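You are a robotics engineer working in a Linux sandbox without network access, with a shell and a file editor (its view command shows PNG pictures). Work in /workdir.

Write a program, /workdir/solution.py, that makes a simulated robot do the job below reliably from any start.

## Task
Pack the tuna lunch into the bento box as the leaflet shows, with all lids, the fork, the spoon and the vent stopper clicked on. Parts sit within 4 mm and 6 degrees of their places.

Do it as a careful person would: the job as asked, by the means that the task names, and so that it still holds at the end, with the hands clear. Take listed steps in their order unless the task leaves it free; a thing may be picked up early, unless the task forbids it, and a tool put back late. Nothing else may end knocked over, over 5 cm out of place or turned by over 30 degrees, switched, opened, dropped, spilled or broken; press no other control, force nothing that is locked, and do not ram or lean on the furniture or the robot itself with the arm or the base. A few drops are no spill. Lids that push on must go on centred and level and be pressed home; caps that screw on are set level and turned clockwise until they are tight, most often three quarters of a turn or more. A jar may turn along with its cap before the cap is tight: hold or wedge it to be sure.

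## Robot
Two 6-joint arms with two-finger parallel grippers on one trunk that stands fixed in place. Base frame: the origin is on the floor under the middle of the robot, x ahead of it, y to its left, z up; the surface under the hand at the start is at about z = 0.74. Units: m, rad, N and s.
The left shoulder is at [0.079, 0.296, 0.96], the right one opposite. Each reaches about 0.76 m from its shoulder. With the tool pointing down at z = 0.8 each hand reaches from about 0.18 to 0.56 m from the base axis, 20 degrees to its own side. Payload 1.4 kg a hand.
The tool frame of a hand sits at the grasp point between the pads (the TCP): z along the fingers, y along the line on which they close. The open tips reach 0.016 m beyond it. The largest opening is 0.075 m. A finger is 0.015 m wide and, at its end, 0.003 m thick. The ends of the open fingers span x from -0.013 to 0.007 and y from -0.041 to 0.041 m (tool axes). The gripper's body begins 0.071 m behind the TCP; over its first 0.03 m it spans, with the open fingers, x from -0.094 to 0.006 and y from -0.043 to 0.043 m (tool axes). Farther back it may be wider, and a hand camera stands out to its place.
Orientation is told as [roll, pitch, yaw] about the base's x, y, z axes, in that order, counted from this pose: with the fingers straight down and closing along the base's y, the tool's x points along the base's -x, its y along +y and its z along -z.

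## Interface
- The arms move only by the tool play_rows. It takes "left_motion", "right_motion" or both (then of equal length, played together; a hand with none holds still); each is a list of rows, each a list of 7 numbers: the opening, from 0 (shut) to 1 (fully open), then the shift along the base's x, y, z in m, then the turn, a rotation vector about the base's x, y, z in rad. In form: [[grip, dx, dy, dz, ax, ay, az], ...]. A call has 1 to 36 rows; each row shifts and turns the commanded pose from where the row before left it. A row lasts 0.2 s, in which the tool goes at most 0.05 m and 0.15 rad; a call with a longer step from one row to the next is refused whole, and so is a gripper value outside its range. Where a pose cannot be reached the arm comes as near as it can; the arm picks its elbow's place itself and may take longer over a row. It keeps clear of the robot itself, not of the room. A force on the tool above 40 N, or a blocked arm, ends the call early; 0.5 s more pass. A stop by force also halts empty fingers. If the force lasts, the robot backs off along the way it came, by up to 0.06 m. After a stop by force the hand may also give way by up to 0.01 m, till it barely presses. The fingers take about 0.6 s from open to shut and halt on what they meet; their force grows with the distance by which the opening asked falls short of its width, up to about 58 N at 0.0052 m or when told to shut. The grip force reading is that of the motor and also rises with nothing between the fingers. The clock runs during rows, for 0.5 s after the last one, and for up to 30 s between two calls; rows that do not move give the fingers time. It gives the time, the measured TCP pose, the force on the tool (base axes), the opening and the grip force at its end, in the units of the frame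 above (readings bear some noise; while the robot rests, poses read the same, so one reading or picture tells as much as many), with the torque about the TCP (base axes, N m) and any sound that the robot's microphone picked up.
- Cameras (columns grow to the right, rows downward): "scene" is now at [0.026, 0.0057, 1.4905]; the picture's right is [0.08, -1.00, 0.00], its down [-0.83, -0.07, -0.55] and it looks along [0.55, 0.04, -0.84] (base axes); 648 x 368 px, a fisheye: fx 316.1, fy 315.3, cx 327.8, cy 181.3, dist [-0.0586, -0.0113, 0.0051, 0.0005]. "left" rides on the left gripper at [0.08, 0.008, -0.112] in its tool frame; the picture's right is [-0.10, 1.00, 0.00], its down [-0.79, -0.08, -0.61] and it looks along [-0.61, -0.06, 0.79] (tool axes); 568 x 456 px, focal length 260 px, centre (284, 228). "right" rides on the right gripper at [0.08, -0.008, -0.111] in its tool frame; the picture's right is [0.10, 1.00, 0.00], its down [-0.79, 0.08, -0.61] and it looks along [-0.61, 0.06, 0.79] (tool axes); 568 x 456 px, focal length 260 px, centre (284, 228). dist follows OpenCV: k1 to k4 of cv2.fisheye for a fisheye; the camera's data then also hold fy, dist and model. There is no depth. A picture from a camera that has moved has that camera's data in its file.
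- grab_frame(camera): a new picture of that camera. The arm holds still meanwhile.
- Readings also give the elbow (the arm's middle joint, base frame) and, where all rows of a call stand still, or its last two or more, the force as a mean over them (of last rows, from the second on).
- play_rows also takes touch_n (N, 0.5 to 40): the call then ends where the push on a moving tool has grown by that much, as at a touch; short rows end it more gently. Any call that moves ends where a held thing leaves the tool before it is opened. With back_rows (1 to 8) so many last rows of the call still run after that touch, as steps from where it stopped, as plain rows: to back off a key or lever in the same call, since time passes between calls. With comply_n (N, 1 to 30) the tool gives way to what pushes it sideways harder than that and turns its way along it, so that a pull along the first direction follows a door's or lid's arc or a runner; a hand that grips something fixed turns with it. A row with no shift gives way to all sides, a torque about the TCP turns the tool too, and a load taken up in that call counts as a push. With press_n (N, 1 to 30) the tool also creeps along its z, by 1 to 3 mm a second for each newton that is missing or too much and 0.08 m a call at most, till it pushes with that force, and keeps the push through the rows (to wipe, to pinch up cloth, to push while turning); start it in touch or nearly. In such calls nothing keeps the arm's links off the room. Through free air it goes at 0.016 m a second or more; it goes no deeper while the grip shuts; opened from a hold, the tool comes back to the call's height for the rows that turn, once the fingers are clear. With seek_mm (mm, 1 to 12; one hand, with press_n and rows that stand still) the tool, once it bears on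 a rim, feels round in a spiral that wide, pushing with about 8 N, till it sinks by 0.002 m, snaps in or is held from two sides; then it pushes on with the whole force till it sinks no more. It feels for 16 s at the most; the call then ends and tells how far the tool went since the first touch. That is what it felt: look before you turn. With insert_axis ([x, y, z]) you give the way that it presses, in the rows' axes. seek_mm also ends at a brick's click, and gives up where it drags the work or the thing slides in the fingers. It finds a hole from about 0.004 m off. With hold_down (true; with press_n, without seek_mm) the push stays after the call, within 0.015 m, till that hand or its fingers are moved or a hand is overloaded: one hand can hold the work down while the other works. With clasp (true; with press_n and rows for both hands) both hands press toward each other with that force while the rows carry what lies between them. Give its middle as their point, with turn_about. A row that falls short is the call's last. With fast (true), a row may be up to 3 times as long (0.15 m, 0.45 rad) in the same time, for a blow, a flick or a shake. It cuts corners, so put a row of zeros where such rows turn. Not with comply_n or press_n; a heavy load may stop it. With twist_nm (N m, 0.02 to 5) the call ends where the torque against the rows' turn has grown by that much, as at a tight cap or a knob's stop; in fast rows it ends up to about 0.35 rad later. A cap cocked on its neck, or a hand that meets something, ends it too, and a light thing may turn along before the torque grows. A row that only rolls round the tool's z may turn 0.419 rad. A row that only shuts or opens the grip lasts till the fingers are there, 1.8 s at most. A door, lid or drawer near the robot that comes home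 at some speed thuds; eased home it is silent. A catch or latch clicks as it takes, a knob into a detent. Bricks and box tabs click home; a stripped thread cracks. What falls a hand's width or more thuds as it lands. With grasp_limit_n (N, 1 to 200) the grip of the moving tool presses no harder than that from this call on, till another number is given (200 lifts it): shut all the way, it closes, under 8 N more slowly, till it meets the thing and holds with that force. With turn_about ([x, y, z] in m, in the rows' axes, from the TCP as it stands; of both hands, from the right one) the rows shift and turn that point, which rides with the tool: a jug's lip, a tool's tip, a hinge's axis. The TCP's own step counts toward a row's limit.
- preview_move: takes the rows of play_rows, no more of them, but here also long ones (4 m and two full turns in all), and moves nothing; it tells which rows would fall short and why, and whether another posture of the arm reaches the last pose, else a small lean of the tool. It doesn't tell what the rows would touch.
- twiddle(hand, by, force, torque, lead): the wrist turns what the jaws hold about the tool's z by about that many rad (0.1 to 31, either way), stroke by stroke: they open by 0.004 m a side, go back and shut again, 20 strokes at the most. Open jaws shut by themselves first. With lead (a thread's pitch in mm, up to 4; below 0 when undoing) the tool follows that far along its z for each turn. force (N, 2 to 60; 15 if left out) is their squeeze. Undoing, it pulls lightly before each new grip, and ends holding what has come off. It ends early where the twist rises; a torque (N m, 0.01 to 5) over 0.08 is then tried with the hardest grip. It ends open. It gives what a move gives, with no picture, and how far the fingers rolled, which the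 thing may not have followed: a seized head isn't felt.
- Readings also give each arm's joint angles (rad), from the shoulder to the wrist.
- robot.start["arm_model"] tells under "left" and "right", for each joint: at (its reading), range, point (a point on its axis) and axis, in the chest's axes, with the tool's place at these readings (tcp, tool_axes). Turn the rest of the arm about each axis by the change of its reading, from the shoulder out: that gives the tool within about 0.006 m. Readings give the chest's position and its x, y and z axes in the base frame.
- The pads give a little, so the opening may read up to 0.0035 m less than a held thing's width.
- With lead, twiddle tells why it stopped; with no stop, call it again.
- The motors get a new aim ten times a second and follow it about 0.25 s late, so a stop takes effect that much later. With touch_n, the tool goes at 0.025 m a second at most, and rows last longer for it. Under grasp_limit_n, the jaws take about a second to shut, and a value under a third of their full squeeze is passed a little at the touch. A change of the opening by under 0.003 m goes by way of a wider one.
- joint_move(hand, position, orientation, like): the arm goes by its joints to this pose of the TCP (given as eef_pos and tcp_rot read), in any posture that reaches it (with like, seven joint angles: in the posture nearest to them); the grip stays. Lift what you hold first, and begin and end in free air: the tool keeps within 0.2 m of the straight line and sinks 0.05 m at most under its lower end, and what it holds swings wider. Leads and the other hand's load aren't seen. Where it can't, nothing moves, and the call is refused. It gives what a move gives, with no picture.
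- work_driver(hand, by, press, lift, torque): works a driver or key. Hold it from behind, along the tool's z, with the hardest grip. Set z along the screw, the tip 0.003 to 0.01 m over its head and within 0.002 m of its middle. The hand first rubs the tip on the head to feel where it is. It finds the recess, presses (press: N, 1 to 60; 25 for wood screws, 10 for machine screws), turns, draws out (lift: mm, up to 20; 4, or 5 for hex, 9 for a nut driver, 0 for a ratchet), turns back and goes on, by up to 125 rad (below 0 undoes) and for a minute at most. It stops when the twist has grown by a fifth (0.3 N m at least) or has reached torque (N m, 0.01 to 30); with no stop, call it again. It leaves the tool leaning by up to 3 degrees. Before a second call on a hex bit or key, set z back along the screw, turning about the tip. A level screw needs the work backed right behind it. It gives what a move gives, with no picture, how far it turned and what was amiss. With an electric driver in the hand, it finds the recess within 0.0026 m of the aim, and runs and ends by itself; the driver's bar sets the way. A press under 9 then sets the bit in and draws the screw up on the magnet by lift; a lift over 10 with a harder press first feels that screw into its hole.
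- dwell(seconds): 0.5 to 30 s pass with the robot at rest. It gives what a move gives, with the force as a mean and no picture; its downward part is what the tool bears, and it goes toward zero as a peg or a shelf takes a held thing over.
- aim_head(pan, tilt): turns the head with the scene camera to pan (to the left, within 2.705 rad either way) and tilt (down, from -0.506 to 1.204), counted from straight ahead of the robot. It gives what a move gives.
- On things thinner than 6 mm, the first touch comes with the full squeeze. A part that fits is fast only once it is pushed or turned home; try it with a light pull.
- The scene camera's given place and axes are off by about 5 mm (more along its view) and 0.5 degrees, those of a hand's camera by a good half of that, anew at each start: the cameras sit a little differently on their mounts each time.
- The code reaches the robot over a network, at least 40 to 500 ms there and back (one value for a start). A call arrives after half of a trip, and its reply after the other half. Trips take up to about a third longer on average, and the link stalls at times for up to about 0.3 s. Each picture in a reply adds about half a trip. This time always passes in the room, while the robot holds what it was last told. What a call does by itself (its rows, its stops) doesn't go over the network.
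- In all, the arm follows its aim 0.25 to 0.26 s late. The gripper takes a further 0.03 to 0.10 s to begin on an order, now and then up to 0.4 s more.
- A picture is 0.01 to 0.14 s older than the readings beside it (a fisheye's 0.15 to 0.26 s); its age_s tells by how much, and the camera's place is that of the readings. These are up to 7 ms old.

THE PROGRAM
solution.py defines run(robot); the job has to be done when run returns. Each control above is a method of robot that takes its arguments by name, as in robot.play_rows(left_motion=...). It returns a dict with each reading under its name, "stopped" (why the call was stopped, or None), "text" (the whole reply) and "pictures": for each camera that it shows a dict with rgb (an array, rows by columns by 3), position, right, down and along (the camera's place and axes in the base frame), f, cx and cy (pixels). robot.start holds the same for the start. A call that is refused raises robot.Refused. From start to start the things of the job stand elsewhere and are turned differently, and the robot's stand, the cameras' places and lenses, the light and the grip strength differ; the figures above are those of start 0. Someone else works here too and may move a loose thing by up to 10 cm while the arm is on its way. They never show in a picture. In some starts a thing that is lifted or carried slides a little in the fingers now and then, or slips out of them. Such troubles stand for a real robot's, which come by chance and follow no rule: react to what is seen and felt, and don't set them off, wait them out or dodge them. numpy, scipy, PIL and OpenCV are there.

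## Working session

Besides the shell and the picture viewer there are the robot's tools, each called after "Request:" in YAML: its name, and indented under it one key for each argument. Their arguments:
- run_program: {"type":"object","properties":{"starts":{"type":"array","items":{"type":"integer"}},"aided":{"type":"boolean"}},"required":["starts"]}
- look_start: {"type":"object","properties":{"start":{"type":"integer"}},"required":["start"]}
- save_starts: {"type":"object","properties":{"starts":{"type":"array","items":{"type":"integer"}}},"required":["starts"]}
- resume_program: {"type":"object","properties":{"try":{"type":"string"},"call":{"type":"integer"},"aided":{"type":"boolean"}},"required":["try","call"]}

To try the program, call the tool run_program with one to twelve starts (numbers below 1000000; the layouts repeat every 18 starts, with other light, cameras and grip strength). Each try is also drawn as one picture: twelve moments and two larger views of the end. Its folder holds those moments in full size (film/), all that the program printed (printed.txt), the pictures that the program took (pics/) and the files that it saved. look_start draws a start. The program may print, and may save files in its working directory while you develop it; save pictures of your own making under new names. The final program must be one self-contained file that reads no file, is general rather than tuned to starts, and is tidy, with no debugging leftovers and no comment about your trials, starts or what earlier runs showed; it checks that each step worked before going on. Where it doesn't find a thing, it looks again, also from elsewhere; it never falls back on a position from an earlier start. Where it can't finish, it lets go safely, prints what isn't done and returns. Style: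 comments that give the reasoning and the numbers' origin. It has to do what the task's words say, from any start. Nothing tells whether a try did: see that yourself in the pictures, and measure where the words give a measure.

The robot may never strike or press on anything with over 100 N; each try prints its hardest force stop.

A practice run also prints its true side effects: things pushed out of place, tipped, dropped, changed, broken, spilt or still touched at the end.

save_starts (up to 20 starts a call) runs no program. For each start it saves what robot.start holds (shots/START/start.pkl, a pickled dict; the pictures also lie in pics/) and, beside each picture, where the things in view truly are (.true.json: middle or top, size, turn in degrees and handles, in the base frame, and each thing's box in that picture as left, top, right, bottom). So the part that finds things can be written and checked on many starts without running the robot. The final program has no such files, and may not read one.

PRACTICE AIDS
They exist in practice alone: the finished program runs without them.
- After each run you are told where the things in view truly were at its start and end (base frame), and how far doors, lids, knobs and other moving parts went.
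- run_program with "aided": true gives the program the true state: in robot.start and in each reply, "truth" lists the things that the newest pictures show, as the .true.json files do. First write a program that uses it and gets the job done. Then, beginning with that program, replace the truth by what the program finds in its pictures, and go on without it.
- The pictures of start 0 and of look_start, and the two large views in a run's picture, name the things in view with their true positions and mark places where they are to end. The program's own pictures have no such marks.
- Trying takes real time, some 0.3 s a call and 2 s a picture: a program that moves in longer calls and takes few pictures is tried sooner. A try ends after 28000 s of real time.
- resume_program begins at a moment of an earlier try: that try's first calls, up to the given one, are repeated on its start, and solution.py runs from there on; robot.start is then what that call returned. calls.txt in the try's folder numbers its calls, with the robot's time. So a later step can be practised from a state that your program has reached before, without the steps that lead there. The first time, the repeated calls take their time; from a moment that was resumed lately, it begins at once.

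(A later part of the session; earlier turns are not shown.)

View /workdir/v/a.png

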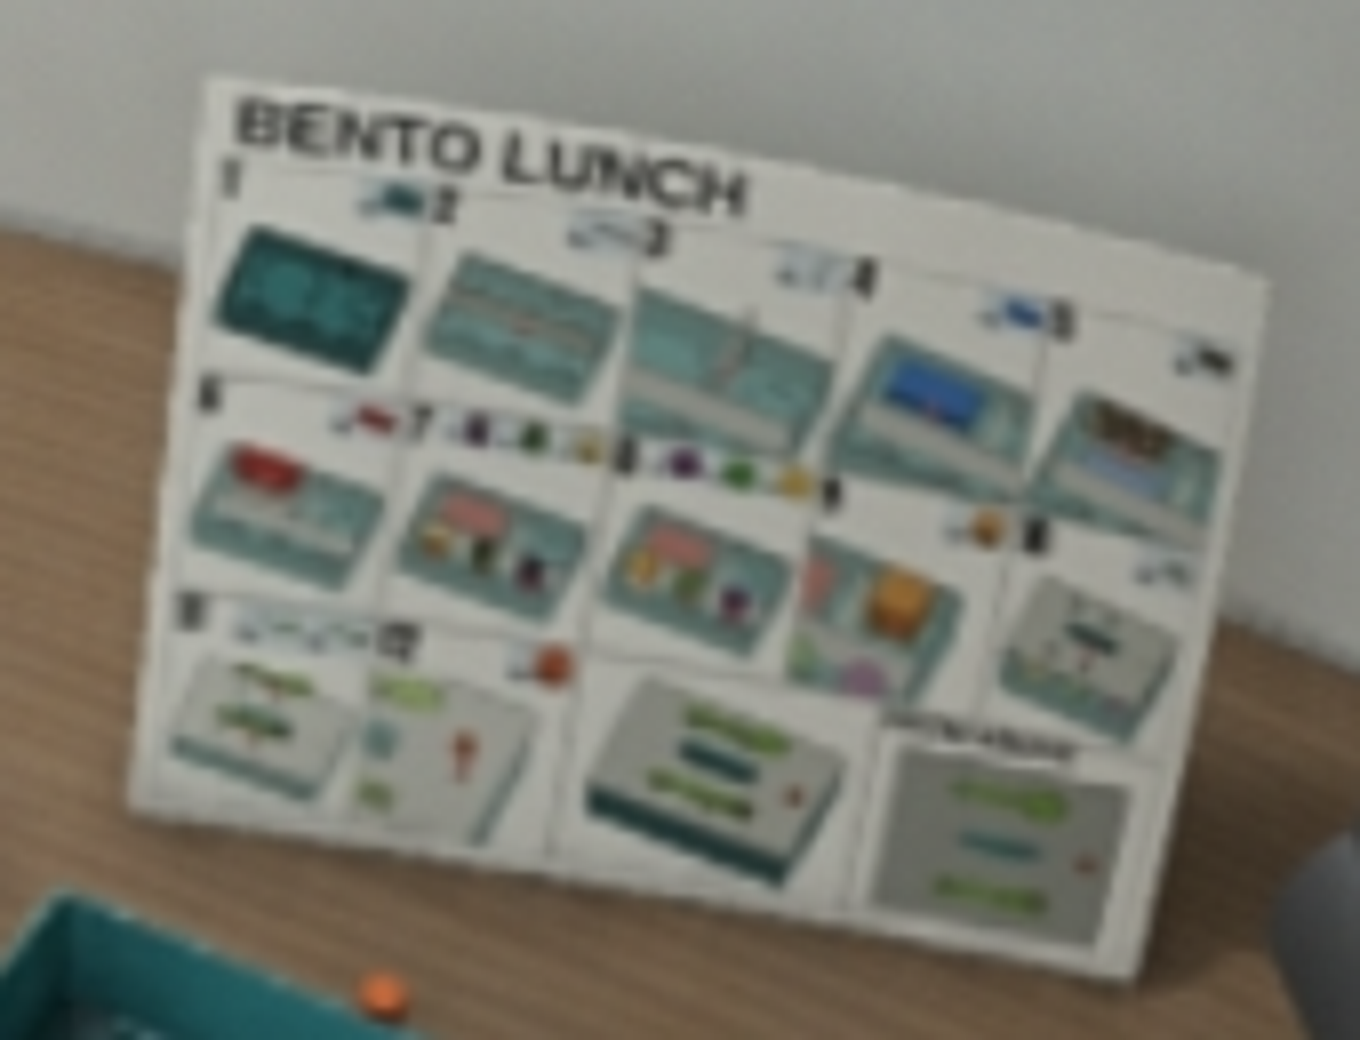

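```bash
cd /workdir
cat > ex_lib.py <<'E'
import numpy as np, cv2, pickle, json, time
from scipy.spatial.transform import Rotation as Rot
R0=np.diag([-1.,1.,-1.])
def rpy2R(r): return Rot.from_euler('xyz',r).as_matrix()@R0
def R2rpy(R): return Rot.from_matrix(R@R0.T).as_euler('xyz')
def rv(R): return Rot.from_matrix(R).as_rotvec()
def Rv(v): return Rot.from_rotvec(v).as_matrix()
def camR(c): return np.array([c['right'],c['down'],c['along']],float).T
def ray(c,u,v):
    if c.get('model')=='fisheye':
        K=np.array([[c['f'],0,c['cx']],[0,c['fy'],c['cy']],[0,0,1.]])
        x,y=cv2.fisheye.undistortPoints(np.array([[[u,v]]],float),K,np.array(c['dist'],float))[0,0]
    else: x,y=(u-c['cx'])/c['f'],(v-c['cy'])/c['f']
    return camR(c)@np.array([x,y,1.])
def hit(c,u,v,z):
    d=ray(c,u,v);p=np.array(c['position']);return p+d*(z-p[2])/d[2]
E
python3 -c "
from ex_lib import *
c=json.load(open('shots/3/pics/000_scene.json'))
print(hit(c,193,88,0.74),hit(c,324,78,0.74))
c=json.load(open('shots/9/pics/000_scene.json'))
print(hit(c,336,121,0.74),hit(c,462,142,0.74))
"
python3 -c "
from PIL import Image
W=Image.new('RGB',(1500,1200))
B={0:(190,40,350,160),1:(95,0,255,120),2:(340,0,500,120),3:(175,0,335,120),4:(290,0,450,120),8:(325,65,485,185),11:(180,0,340,120),15:(230,0,390,120),16:(130,0,290,120)}
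for i,(s,b) in enumerate(B.items()):
    W.paste(Image.open(f'shots/{s}/pics/000_scene.png').crop(b).resize((500,375),Image.BICUBIC),((i%3)*500,(i//3)*400))
W.save('v/a.png')
"
```

```text
[0.67398859 0.34172598 0.74      ] [ 0.62798845 -0.07969704  0.74      ]
[0.66076574 0.30655066 0.74      ] [ 0.77165156 -0.10424826  0.74      ]
```

View /workdir/v/a.png

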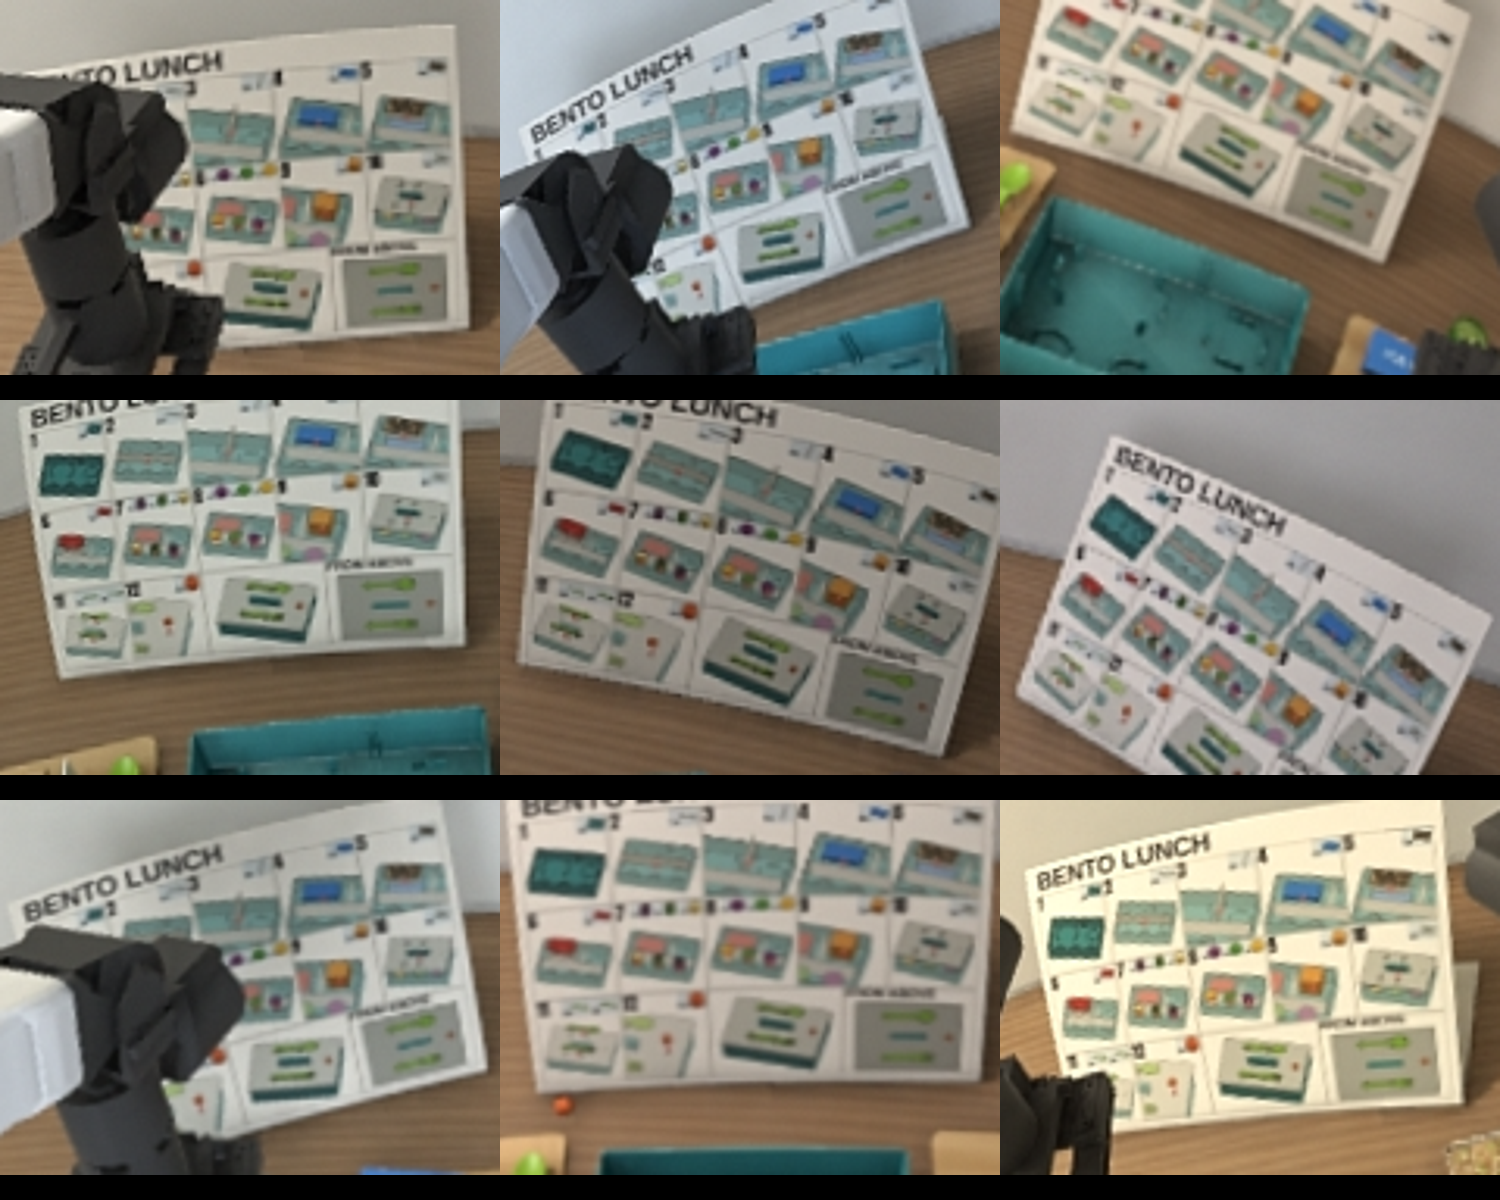

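```bash
cd /workdir; cat > ex_mot.py <<'E'
class Arm:
    def __init__(s,robot,h):
        s.r=robot;s.h=h;s.last=robot.start
        s.p=np.array(robot.start[h+'_eef_pos']);s.R=rpy2R(robot.start[h+'_tcp_rot']);s.g=1.
    def meas(s): return np.array(s.last[s.h+'_eef_pos']),rpy2R(s.last[s.h+'_tcp_rot'])
    def move(s,p=None,rpy=None,R=None,g=None,step=0.04,hold=2,**kw):
        p=s.p if p is None else np.array(p,float)
        if rpy is not None: R=rpy2R(rpy)
        R=s.R if R is None else R
        if g is not None: s.g=g
        d=p-s.p;w=rv(R@s.R.T)
        n=int(max(1,np.ceil(np.linalg.norm(d)/step),np.ceil(np.linalg.norm(w)/0.14)))
        rows=[[s.g,*(d/n),*(w/n)]]*n+[[s.g,0,0,0,0,0,0]]*hold
        rows=[[float(x) for x in r] for r in rows]
        for i in range(0,len(rows),36):
            s.last=s.r.play_rows(**{s.h+'_motion':rows[i:i+36]},**kw)
        s.p,s.R=p,R
        mp,mR=s.meas();L=s.last
        print(s.h,'t',L['time_s'],'cmd',p.round(4),'err',((mp-p)*1000).round(1),np.degrees(rv(mR@R.T)).round(1),'F',L[s.h+'_contact_force'],'gap',L[s.h+'_finger_gap'],L['stopped'],list(L.get('pictures',{})))
        return s.last
LOG=[]
def snap(robot,cam,tag=''):
    r=robot.grab_frame(camera=cam);r['tag']=tag;LOG.append(r);return r
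def save(): pickle.dump(LOG,open('log.pkl','wb'))
E
cat > ex1.py <<'E'
def run(robot):
    t0=time.time()
    L=Arm(robot,'left');R=Arm(robot,'right')
    r=L.move([0.35,0.3,1.0],[0,0,0]); print(r['text']); print(r.keys())
    r=snap(robot,'left');print(r['text']);print(r.keys())
    L.move([0.5,0.25,1.0],[0,-0.7,0])
    for y in (0.25,0.13,0.02):
        for x,z in ((0.62,0.98),(0.6,0.9),(0.57,0.85)):
            L.move([x,y,z],[0,-0.8,0]); snap(robot,'left')
        L.move([0.55,y,1.0])
    L.move([0.5,0.2,1.0],[0,0,0])
    for p in ([0.43,0.05,0.93],[0.43,0.05,0.84],[0.48,0.0,0.84],[0.48,0.1,0.84],[0.52,0.05,0.88],[0.42,0.26,0.86],[0.35,0.25,0.83],[0.52,0.25,0.83],[0.55,0.42,0.84],[0.45,0.47,0.88],[0.42,0.47,0.83]):
        L.move(p,[0,0,0]); snap(robot,'left')
    L.move([0.35,0.3,1.0])
    print(time.time()-t0)
    save()
E
cat ex_lib.py ex_mot.py ex1.py > solution.py
```

```text
(no output)
```

Request:
run_program:
  starts: [3]
  aided: true

```text
start 3: the program ran to its end; ended at 47 s after 48 calls; force stops 0; side effects: none; picture: runs/003_start3/film.png
truly, at the start (base frame, m): bento box middle [0.431, 0.053, 0.771], turned -94.0 degrees; long divider middle [0.4, 0.294, 0.776], turned 2.0 degrees; short divider middle [0.537, 0.442, 0.776], turned -88.0 degrees; ice pack middle [0.641, -0.219, 0.748], turned 23.0 degrees; tuna salad tub middle [0.488, -0.152, 0.766], turned -91.0 degrees; cracker pack middle [0.555, -0.365, 0.772], turned -54.0 degrees; mayonnaise pot middle [0.304, -0.258, 0.77], turned -55.0 degrees; celery pot middle [0.363, -0.439, 0.76], turned -58.0 degrees; onion pot middle [0.464, -0.435, 0.76], turned 3.0 degrees; salad tub lid middle [0.5, -0.264, 0.755], turned -13.0 degrees; mayonnaise pot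 lid middle [0.251, 0.03, 0.745], turned 53.0 degrees; celery pot lid middle [0.299, -0.349, 0.755], turned -2.0 degrees; onion pot lid middle [0.306, -0.129, 0.755], turned -156.0 degrees; bento lid middle [0.378, 0.473, 0.767], turned -77.0 degrees; lunch fork middle [0.326, 0.243, 0.762], turned 2.0 degrees; lunch spoon middle [0.476, 0.248, 0.762], turned 2.0 degrees
truly, at the end (base frame, m): bento box middle [0.431, 0.053, 0.771], turned -94.0 degrees; long divider middle [0.4, 0.294, 0.776], turned 2.0 degrees; short divider middle [0.537, 0.442, 0.776], turned -88.0 degrees; ice pack middle [0.641, -0.219, 0.748], turned 23.0 degrees; tuna salad tub middle [0.488, -0.152, 0.766], turned -91.0 degrees; cracker pack middle [0.555, -0.365, 0.772], turned -54.0 degrees; mayonnaise pot middle [0.304, -0.258, 0.77], turned -55.0 degrees; celery pot middle [0.363, -0.439, 0.76], turned -58.0 degrees; onion pot middle [0.464, -0.435, 0.76], turned 3.0 degrees; salad tub lid middle [0.5, -0.264, 0.755], turned -13.0 degrees; mayonnaise pot lid middle [0.251, 0.03, 0.745], turned 53.0 degrees; celery pot lid middle [0.299, -0.349, 0.755], turned -2.0 degrees; onion pot lid middle [0.306, -0.129, 0.755], turned -156.0 degrees; bento lid middle [0.378, 0.473, 0.767], turned -77.0 degrees; lunch fork middle [0.326, 0.243, 0.762], turned 2.0 degrees; lunch spoon middle [0.476, 0.248, 0.762], turned 2.0 degrees
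ap 0.075 None []
left t 10.8 cmd [0.55 0.25 1.  ] err [-0.3  0.7 -6.1] [-0.1  0.5 -0.2] F [-0.7, -0.2, -1.5] gap 0.075 None []
left t 12.6 cmd [0.62 0.13 0.98] err [-0.1 -0.1  0.4] [-0.2 -0.2 -0.2] F [-8.6, 4.9, -4.1] gap 0.075 None []
left t 14.3 cmd [0.6  0.13 0.9 ] err [-1.3  0.5 -4.4] [ 0.1  0.6 -0.2] F [2.5, -1.3, 0.8] gap 0.075 None []
left t 15.8 cmd [0.57 0.13 0.85] err [-1.4  0.3 -6.4] [ 0.2  0.9 -0.1] F [2.3, -1.0, -0.4] gap 0.075 None []
left t 17.7 cmd [0.55 0.13 1.  ] err [-0.6  1.  -6. ] [ 0.1  0.5 -0.2] F [-0.3, 0.2, -1.2] gap 0.075 None []
left t 19.1 cmd [0.62 0.02 0.98] err [-8.  13.5  3.7] [-0.3 -0.2 -0.2] F [-2.7, 1.4, -0.4] gap 0.075 None []
left t 20.8 cmd [0.6  0.02 0.9 ] err [-7.9 12.4 -3.3] [ 0.1  0.6 -0.2] F [4.4, -1.4, -0.3] gap 0.075 None []
left t 22.3 cmd [0.57 0.02 0.85] err [-8.7 14.7 -6.2] [ 0.3  0.9 -0.2] F [3.1, -2.2, -0.2] gap 0.075 None []
left t 24.2 cmd [0.55 0.02 1.  ] err [-7.5 14.3 -4.1] [ 0.2  0.6 -0.2] F [0.8, 0.2, -0.9] gap 0.075 None []
left t 25.6 cmd [0.5 0.2 1. ] err [  9.1 -50.6   1.4] [  0.3 -17.1   0.3] F [8.9, -3.5, 3.7] gap 0.075 None []
left t 27.6 cmd [0.43 0.05 0.93] err [  8.2 -51.3   1.9] [ -0.  -16.6  -0.3] F [-2.1, 2.9, -1.3] gap 0.075 None []
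left t 29.3 cmd [0.43 0.05 0.84] err [ 11.  -53.    6.1] [ -0.5 -17.3  -0.1] F [0.4, -0.4, 1.4] gap 0.075 None []
left t 30.5 cmd [0.48 0.   0.84] err [  1.6 -42.7   3.2] [ -0.4 -17.1  -0.1] F [-5.8, 4.8, 0.3] gap 0.075 None []
left t 32.2 cmd [0.48 0.1  0.84] err [  0.3 -45.3  -1.2] [  0.6 -16.9   0.2] F [3.0, -1.7, -0.5] gap 0.075 None []
left t 33.4 cmd [0.52 0.05 0.88] err [ -3.6 -33.9  -2.1] [ -0.5 -17.6   0.1] F [2.4, -2.1, -0.2] gap 0.075 None []
left t 35.8 cmd [0.42 0.26 0.86] err [ -7.7 -34.6  -6.9] [  0.3 -16.6   0.2] F [3.3, 0.1, 0.2] gap 0.075 None []
left t 37.3 cmd [0.35 0.25 0.83] err [ -6.1 -34.8  -7.8] [ -0.3 -16.5  -0.2] F [1.7, -0.5, -1.0] gap 0.075 None []
left t 39.5 cmd [0.52 0.25 0.83] err [ -7.7 -33.5  -4.5] [  0.1 -17.3   0.2] F [-2.4, 0.1, 0.1] gap 0.075 None []
left t 41.6 cmd [0.55 0.42 0.84] err [ -8.5 -33.9  -2.8] [  0.3 -17.3   0.3] F [-3.6, -1.5, 0.5] gap 0.075 None []
left t 43.3 cmd [0.45 0.47 0.88] err [ -8.5 -34.6  -9.6] [  0.  -16.5   0.2] F [2.8, 1.2, -0.1] gap 0.075 None []
left t 44.8 cmd [0.42 0.47 0.83] err [ -7.  -35.6  -8.1] [  0.  -16.5   0.1] F [2.7, 0.2, -0.7] gap 0.075 None []
left t 47.3 cmd [0.35 0.3  1.  ] err [ -7.6 -34.9  -9.4] [ -0.4 -16.6  -0.1] F [-0.3, 0.5, -0.8] gap 0.075 None []
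60.862926959991455
```

```bash
cd /workdir; ls -R runs/003_start3 | head -70; head -75 runs/003_start3/printed.txt | cut -c1-400; head -20 runs/003_start3/calls.txt | cut -c1-300
```

```text
runs/003_start3:
calls.txt
film
film.png
log.pkl
pics
printed.txt
solution.py

runs/003_start3/film:
00_0s.png
01_6s.png
02_11s.png
03_11s.png
04_16s.png
05_21s.png
06_28s.png
07_33s.png
08_39s.png
09_39s.png
10_45s.png
11_47s.png

runs/003_start3/pics:
000_left.json
000_left.png
000_right.json
000_right.png
000_scene.json
000_scene.png
002_left.json
002_left.png
006_left.json
006_left.png
008_left.json
008_left.png
010_left.json
010_left.png
014_left.json
014_left.png
016_left.json
016_left.png
018_left.json
018_left.png
022_left.json
022_left.png
024_left.json
024_left.png
027_left.json
027_left.png
032_left.json
032_left.png
034_left.json
034_left.png
036_left.json
036_left.png
038_left.json
038_left.png
041_left.json
041_left.png
043_left.json
043_left.png
045_left.json
045_left.png
048_left.json
048_left.png
050_left.json
050_left.png
052_left.json
052_left.png
left t 1.8 cmd [0.35 0.3  1.  ] err [-1.2  2.1  1.4] [ 0.3 -0.  -0.1] F [-2.1, 0.9, -1.4] gap 0.075 None []
time_s: 1.8
left_eef_pos: [0.3488, 0.3021, 1.0014]
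left_tcp_rot: [0.005, 0.0, -0.002]
left_contact_force: [-2.1, 0.9, -1.4]
left_mean force: [-5.39, 0.37, -3.27]
left_torque: [-0.02, -0.02, -0.02]
left_finger_gap: 0.075
left_grip_force: 0.1
left_joint angles: [-0.003, 0.236, 0.0, 1.477, 1.429, 1.576, -0.003]
left_elbow: [0.1396, 0.2981, 1.2173]
right_eef_pos: [0.3448, -0.1925, 0.9666]
right_tcp_rot: [0.004, 0.002, -0.002]
right_contact_force: [0.3, -0.3, -0.1]
right_mean force: [0.05, -0.04, 0.14]
right_torque: [-0.03, 0.02, 0.01]
right_finger_gap: 0.0749
right_grip_force: 0.0
right_joint angles: [0.314, 0.283, 0.0, 1.555, 1.304, 1.567, 0.316]
right_elbow: [0.1507, -0.2715, 1.2117]
left joints allow a turn about the tool's z of: [2.094, -2.094]
chest position: [-0.0001, -0.0, 0.9598]
chest axes: [[1.0, 0.0, 0.0], [0.0, 1.0, 0.0], [0.0, 0.0, 1.0]]
head pan, tilt: [-0.134, 1.201]
dict_keys(['stopped', 'text', 'time_s', 'left_eef_pos', 'left_tcp_rot', 'left_contact_force', 'left_mean force', 'left_torque', 'left_finger_gap', 'left_grip_force', 'left_joint angles', 'left_elbow', 'right_eef_pos', 'right_tcp_rot', 'right_contact_force', 'right_mean force', 'right_torque', 'right_finger_gap', 'right_grip_force', 'right_joint angles', 'right_elbow', "left joints allow a turn abo
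taken
dict_keys(['stopped', 'text', 'taken', 'truth', 'pictures', 'tag'])
left t 3.9 cmd [0.5  0.25 1.  ] err [-1.4 -1.  -1.9] [ 0.1  0.4 -0.2] F [1.1, 0.3, 1.0] gap 0.075 None []
left t 5.7 cmd [0.62 0.25 0.98] err [-2.5 -1.6 -0.1] [-0.1  0.1  0.1] F [-2.7, 0.0, -0.4] gap 0.075 None []
left t 7.4 cmd [0.6  0.25 0.9 ] err [-0.1  0.4 -3.8] [-0.1  0.5  0. ] F [2.4, -0.5, 0.8] gap 0.075 None []
left t 8.9 cmd [0.57 0.25 0.85] err [ 1.   0.5 -3.4] [-0.1  0.5 -0.1] F [7.3, -0.7, -2.5] gap 0.075 None []
left t 10.8 cmd [0.55 0.25 1.  ] err [-0.3  0.7 -6.1] [-0.1  0.5 -0.2] F [-0.7, -0.2, -1.5] gap 0.075 None []
left t 12.6 cmd [0.62 0.13 0.98] err [-0.1 -0.1  0.4] [-0.2 -0.2 -0.2] F [-8.6, 4.9, -4.1] gap 0.075 None []
left t 14.3 cmd [0.6  0.13 0.9 ] err [-1.3  0.5 -4.4] [ 0.1  0.6 -0.2] F [2.5, -1.3, 0.8] gap 0.075 None []
left t 15.8 cmd [0.57 0.13 0.85] err [-1.4  0.3 -6.4] [ 0.2  0.9 -0.1] F [2.3, -1.0, -0.4] gap 0.075 None []
left t 17.7 cmd [0.55 0.13 1.  ] err [-0.6  1.  -6. ] [ 0.1  0.5 -0.2] F [-0.3, 0.2, -1.2] gap 0.075 None []
left t 19.1 cmd [0.62 0.02 0.98] err [-8.  13.5  3.7] [-0.3 -0.2 -0.2] F [-2.7, 1.4, -0.4] gap 0.075 None []
left t 20.8 cmd [0.6  0.02 0.9 ] err [-7.9 12.4 -3.3] [ 0.1  0.6 -0.2] F [4.4, -1.4, -0.3] gap 0.075 None []
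left t 22.3 cmd [0.57 0.02 0.85] err [-8.7 14.7 -6.2] [ 0.3  0.9 -0.2] F [3.1, -2.2, -0.2] gap 0.075 None []
left t 24.2 cmd [0.55 0.02 1.  ] err [-7.5 14.3 -4.1] [ 0.2  0.6 -0.2] F [0.8, 0.2, -0.9] gap 0.075 None []
left t 25.6 cmd [0.5 0.2 1. ] err [  9.1 -50.6   1.4] [  0.3 -17.1   0.3] F [8.9, -3.5, 3.7] gap 0.075 None []
left t 27.6 cmd [0.43 0.05 0.93] err [  8.2 -51.3   1.9] [ -0.  -16.6  -0.3] F [-2.1, 2.9, -1.3] gap 0.075 None []
left t 29.3 cmd [0.43 0.05 0.84] err [ 11.  -53.    6.1] [ -0.5 -17.3  -0.1] F [0.4, -0.4, 1.4] gap 0.075 None []
left t 30.5 cmd [0.48 0.   0.84] err [  1.6 -42.7   3.2] [ -0.4 -17.1  -0.1] F [-5.8, 4.8, 0.3] gap 0.075 None []
left t 32.2 cmd [0.48 0.1  0.84] err [  0.3 -45.3  -1.2] [  0.6 -16.9   0.2] F [3.0, -1.7, -0.5] gap 0.075 None []
left t 33.4 cmd [0.52 0.05 0.88] err [ -3.6 -33.9  -2.1] [ -0.5 -17.6   0.1] F [2.4, -2.1, -0.2] gap 0.075 None []
left t 35.8 cmd [0.42 0.26 0.86] err [ -7.7 -34.6  -6.9] [  0.3 -16.6   0.2] F [3.3, 0.1, 0.2] gap 0.075 None []
left t 37.3 cmd [0.35 0.25 0.83] err [ -6.1 -34.8  -7.8] [ -0.3 -16.5  -0.2] F [1.7, -0.5, -1.0] gap 0.075 None []
left t 39.5 cmd [0.52 0.25 0.83] err [ -7.7 -33.5  -4.5] [  0.1 -17.3   0.2] F [-2.4, 0.1, 0.1] gap 0.075 None []
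left t 41.6 cmd [0.55 0.42 0.84] err [ -8.5 -33.9  -2.8] [  0.3 -17.3   0.3] F [-3.6, -1.5, 0.5] gap 0.075 None []
left t 43.3 cmd [0.45 0.47 0.88] err [ -8.5 -34.6  -9.6] [  0.  -16.5   0.2] F [2.8, 1.2, -0.1] gap 0.075 None []
left t 44.8 cmd [0.42 0.47 0.83] err [ -7.  -35.6  -8.1] [  0.  -16.5   0.1] F [2.7, 0.2, -0.7] gap 0.075 None []
left t 47.3 cmd [0.35 0.3  1.  ] err [ -7.6 -34.9  -9.4] [ -0.4 -16.6  -0.1] F [-0.3, 0.5, -0.8] gap 0.075 None []
60.862926959991455
1 1.8 s play_rows
2 1.9 s grab_frame
3 3.9 s play_rows
4 5.7 s play_rows
5 5.8 s grab_frame
6 7.4 s play_rows
7 7.5 s grab_frame
8 8.9 s play_rows
9 9.0 s grab_frame
10 10.8 s play_rows
11 12.6 s play_rows
12 12.7 s grab_frame
13 14.3 s play_rows
14 14.4 s grab_frame
15 15.8 s play_rows
16 15.9 s grab_frame
17 17.7 s play_rows
18 19.1 s play_rows
19 19.2 s grab_frame
20 20.8 s play_rows
```

View /workdir/runs/003_start3/film.png

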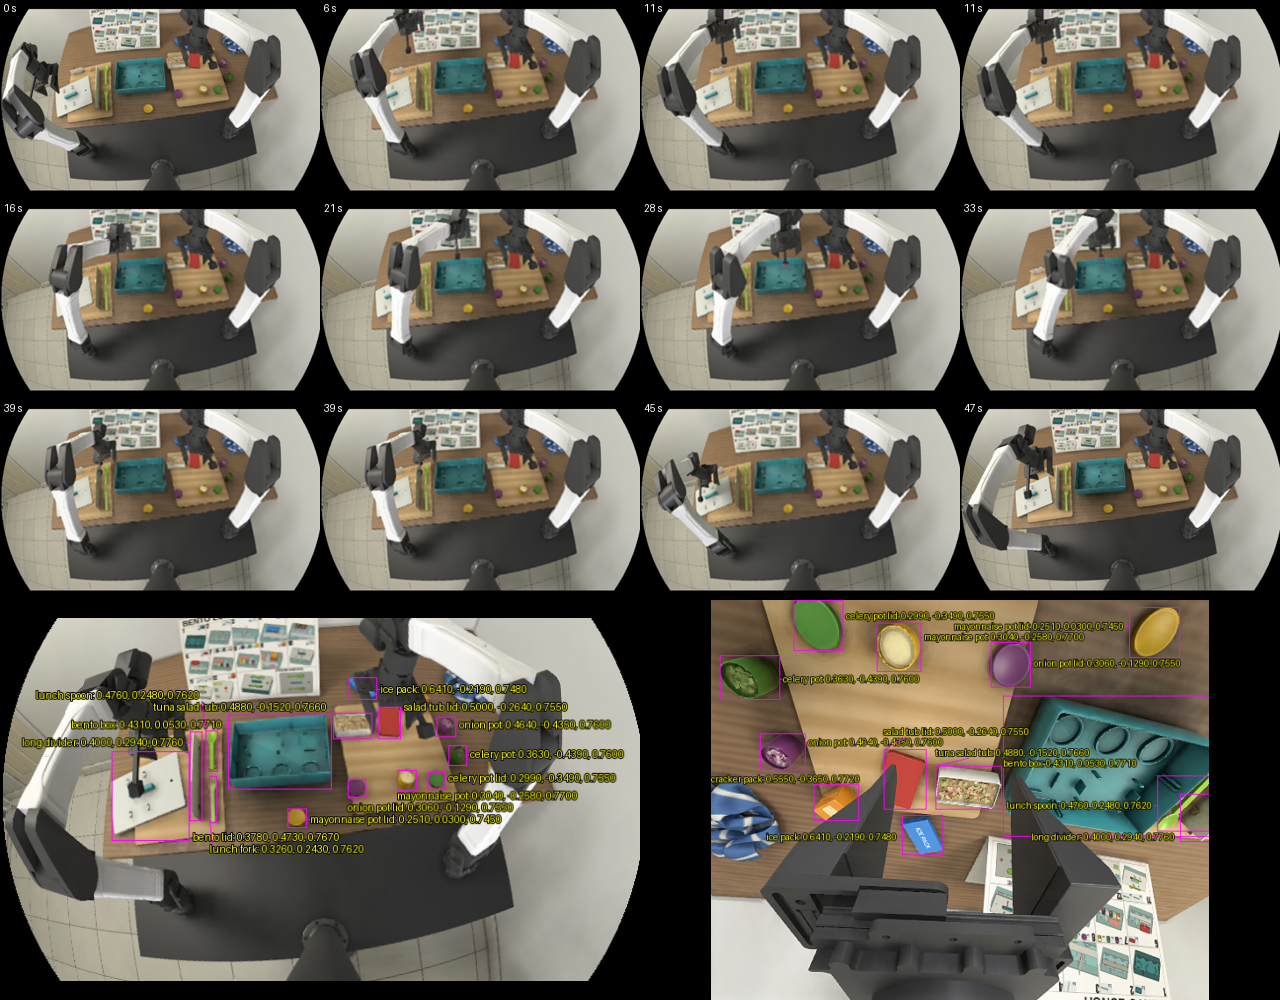

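```bash
cd /workdir; cat > mont.py <<'E'
import sys
from PIL import Image, ImageDraw
def mont(files,out,cols=3,scale=1.0,crop=None):
    ims=[Image.open(f).convert('RGB') for f in files]
    if crop: ims=[i.crop(crop) for i in ims]
    w,h=int(max(i.size[0] for i in ims)*scale),int(max(i.size[1] for i in ims)*scale)
    W=Image.new('RGB',(w*cols,h*((len(ims)+cols-1)//cols)))
    for k,(i,f) in enumerate(zip(ims,files)):
        i=i.resize((int(i.size[0]*scale),int(i.size[1]*scale)),Image.BICUBIC); ImageDraw.Draw(i).text((3,3),f.split('/')[-1][:-4],fill=(255,0,255))
        W.paste(i,((k%cols)*w,(k//cols)*h))
    W.save(out)
if __name__=='__main__':
    import argparse
    a=argparse.ArgumentParser();a.add_argument('files',nargs='+');a.add_argument('-c',type=int,default=3);a.add_argument('-s',type=float,default=1);a.add_argument('-k',default=None);a.add_argument('-o',default='v/a.png')
    a=a.parse_args();mont(a.files,a.o,a.c,a.s,tuple(map(int,a.k.split(','))) if a.k else None)
E
P=runs/003_start3/pics; python3 mont.py $P/006_left.png $P/008_left.png $P/010_left.png $P/014_left.png $P/016_left.png $P/018_left.png $P/022_left.png $P/024_left.png $P/027_left.png
```

```text
(no output)
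```

View /workdir/v/a.png

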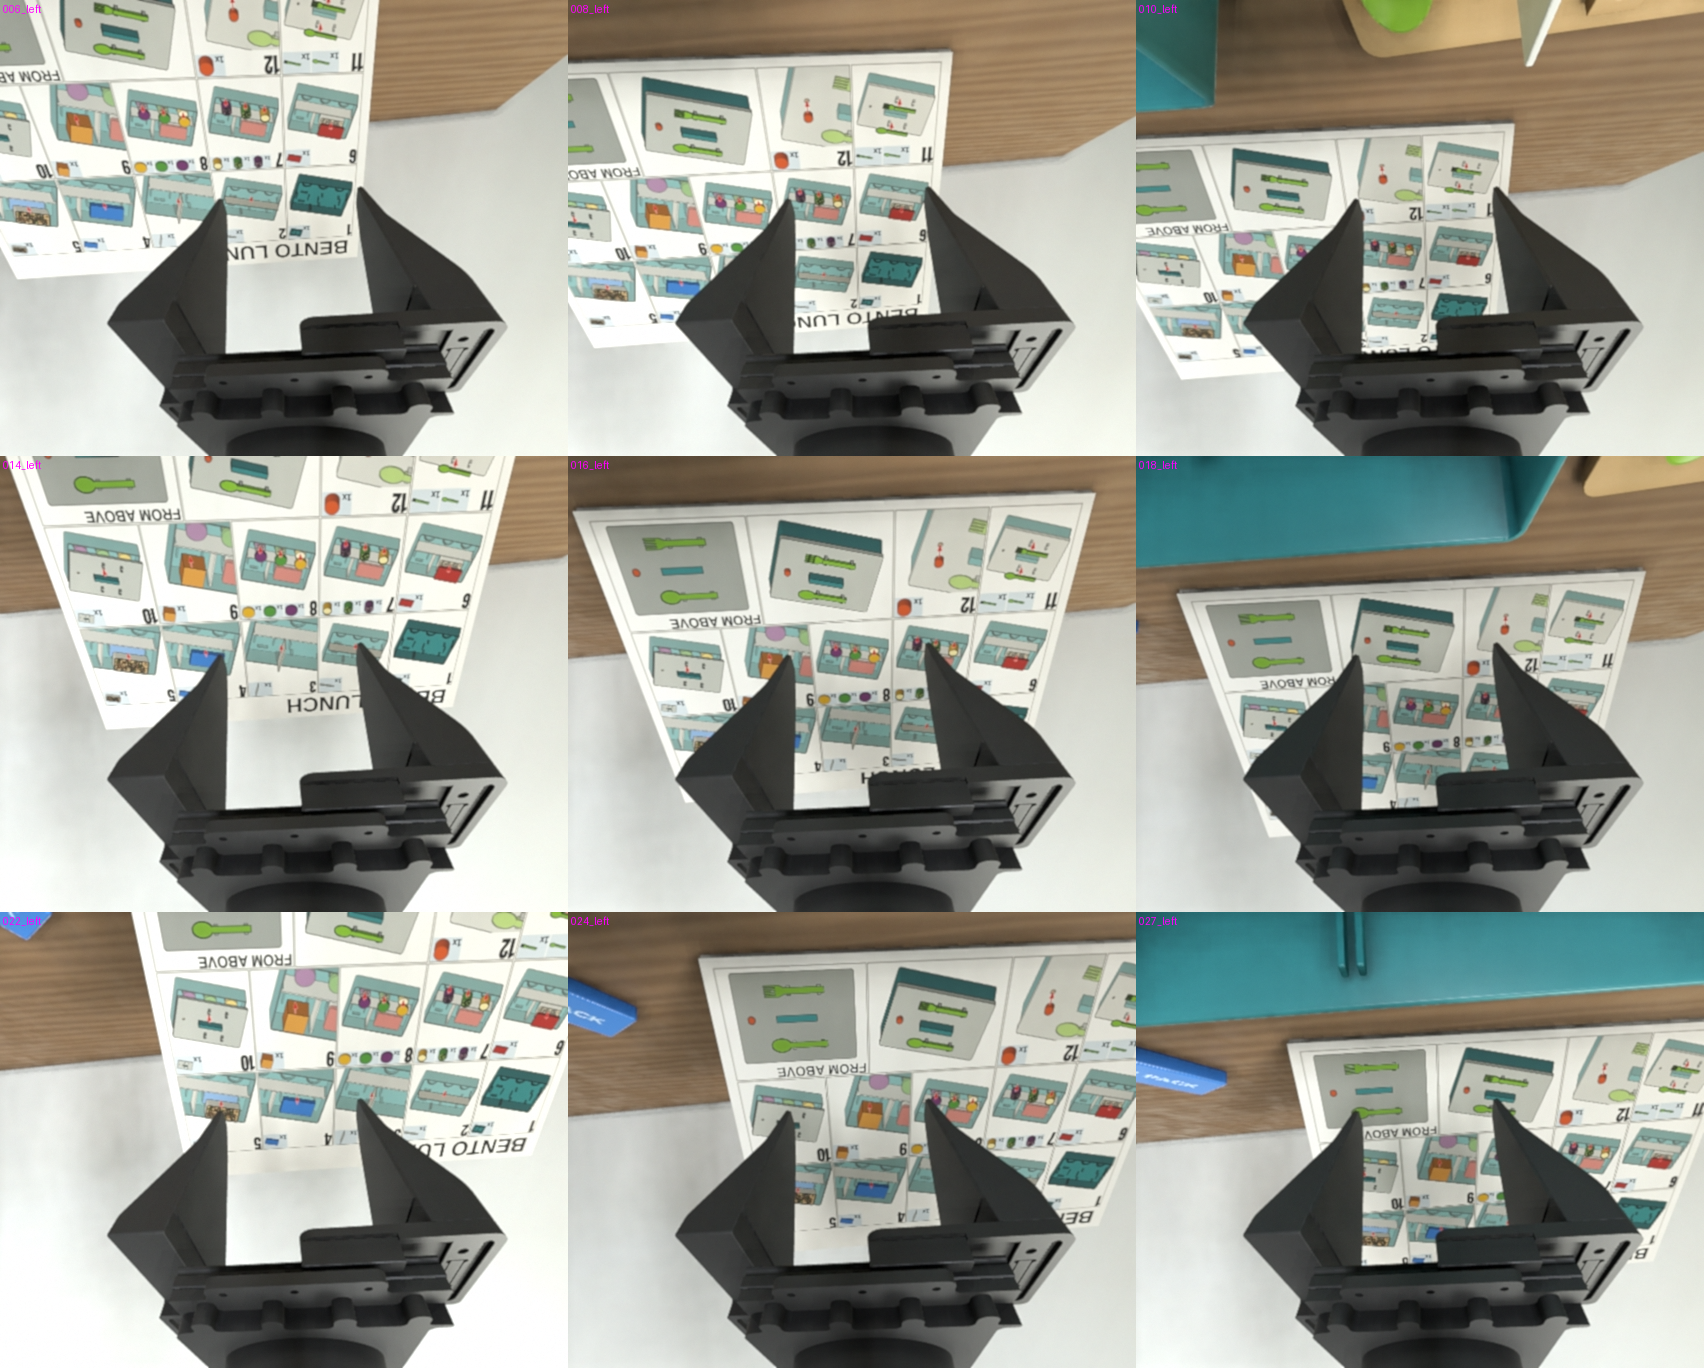

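```bash
cd /workdir; P=runs/003_start3/pics; python3 -c "
from PIL import Image
im=Image.open('$P/014_left.png').crop((30,0,520,270)).rotate(180); im.resize((490*3,270*3),Image.LANCZOS).save('v/a.png')
"; python3 mont.py $P/032_left.png $P/034_left.png $P/036_left.png $P/038_left.png $P/041_left.png $P/043_left.png $P/045_left.png $P/048_left.png $P/050_left.png $P/052_left.png  -k 0,0,568,340 -o v/b.png; ls $P | tail -8
```

```text
048_left.json
048_left.png
050_left.json
050_left.png
052_left.json
052_left.png
055_left.json
055_left.png
```

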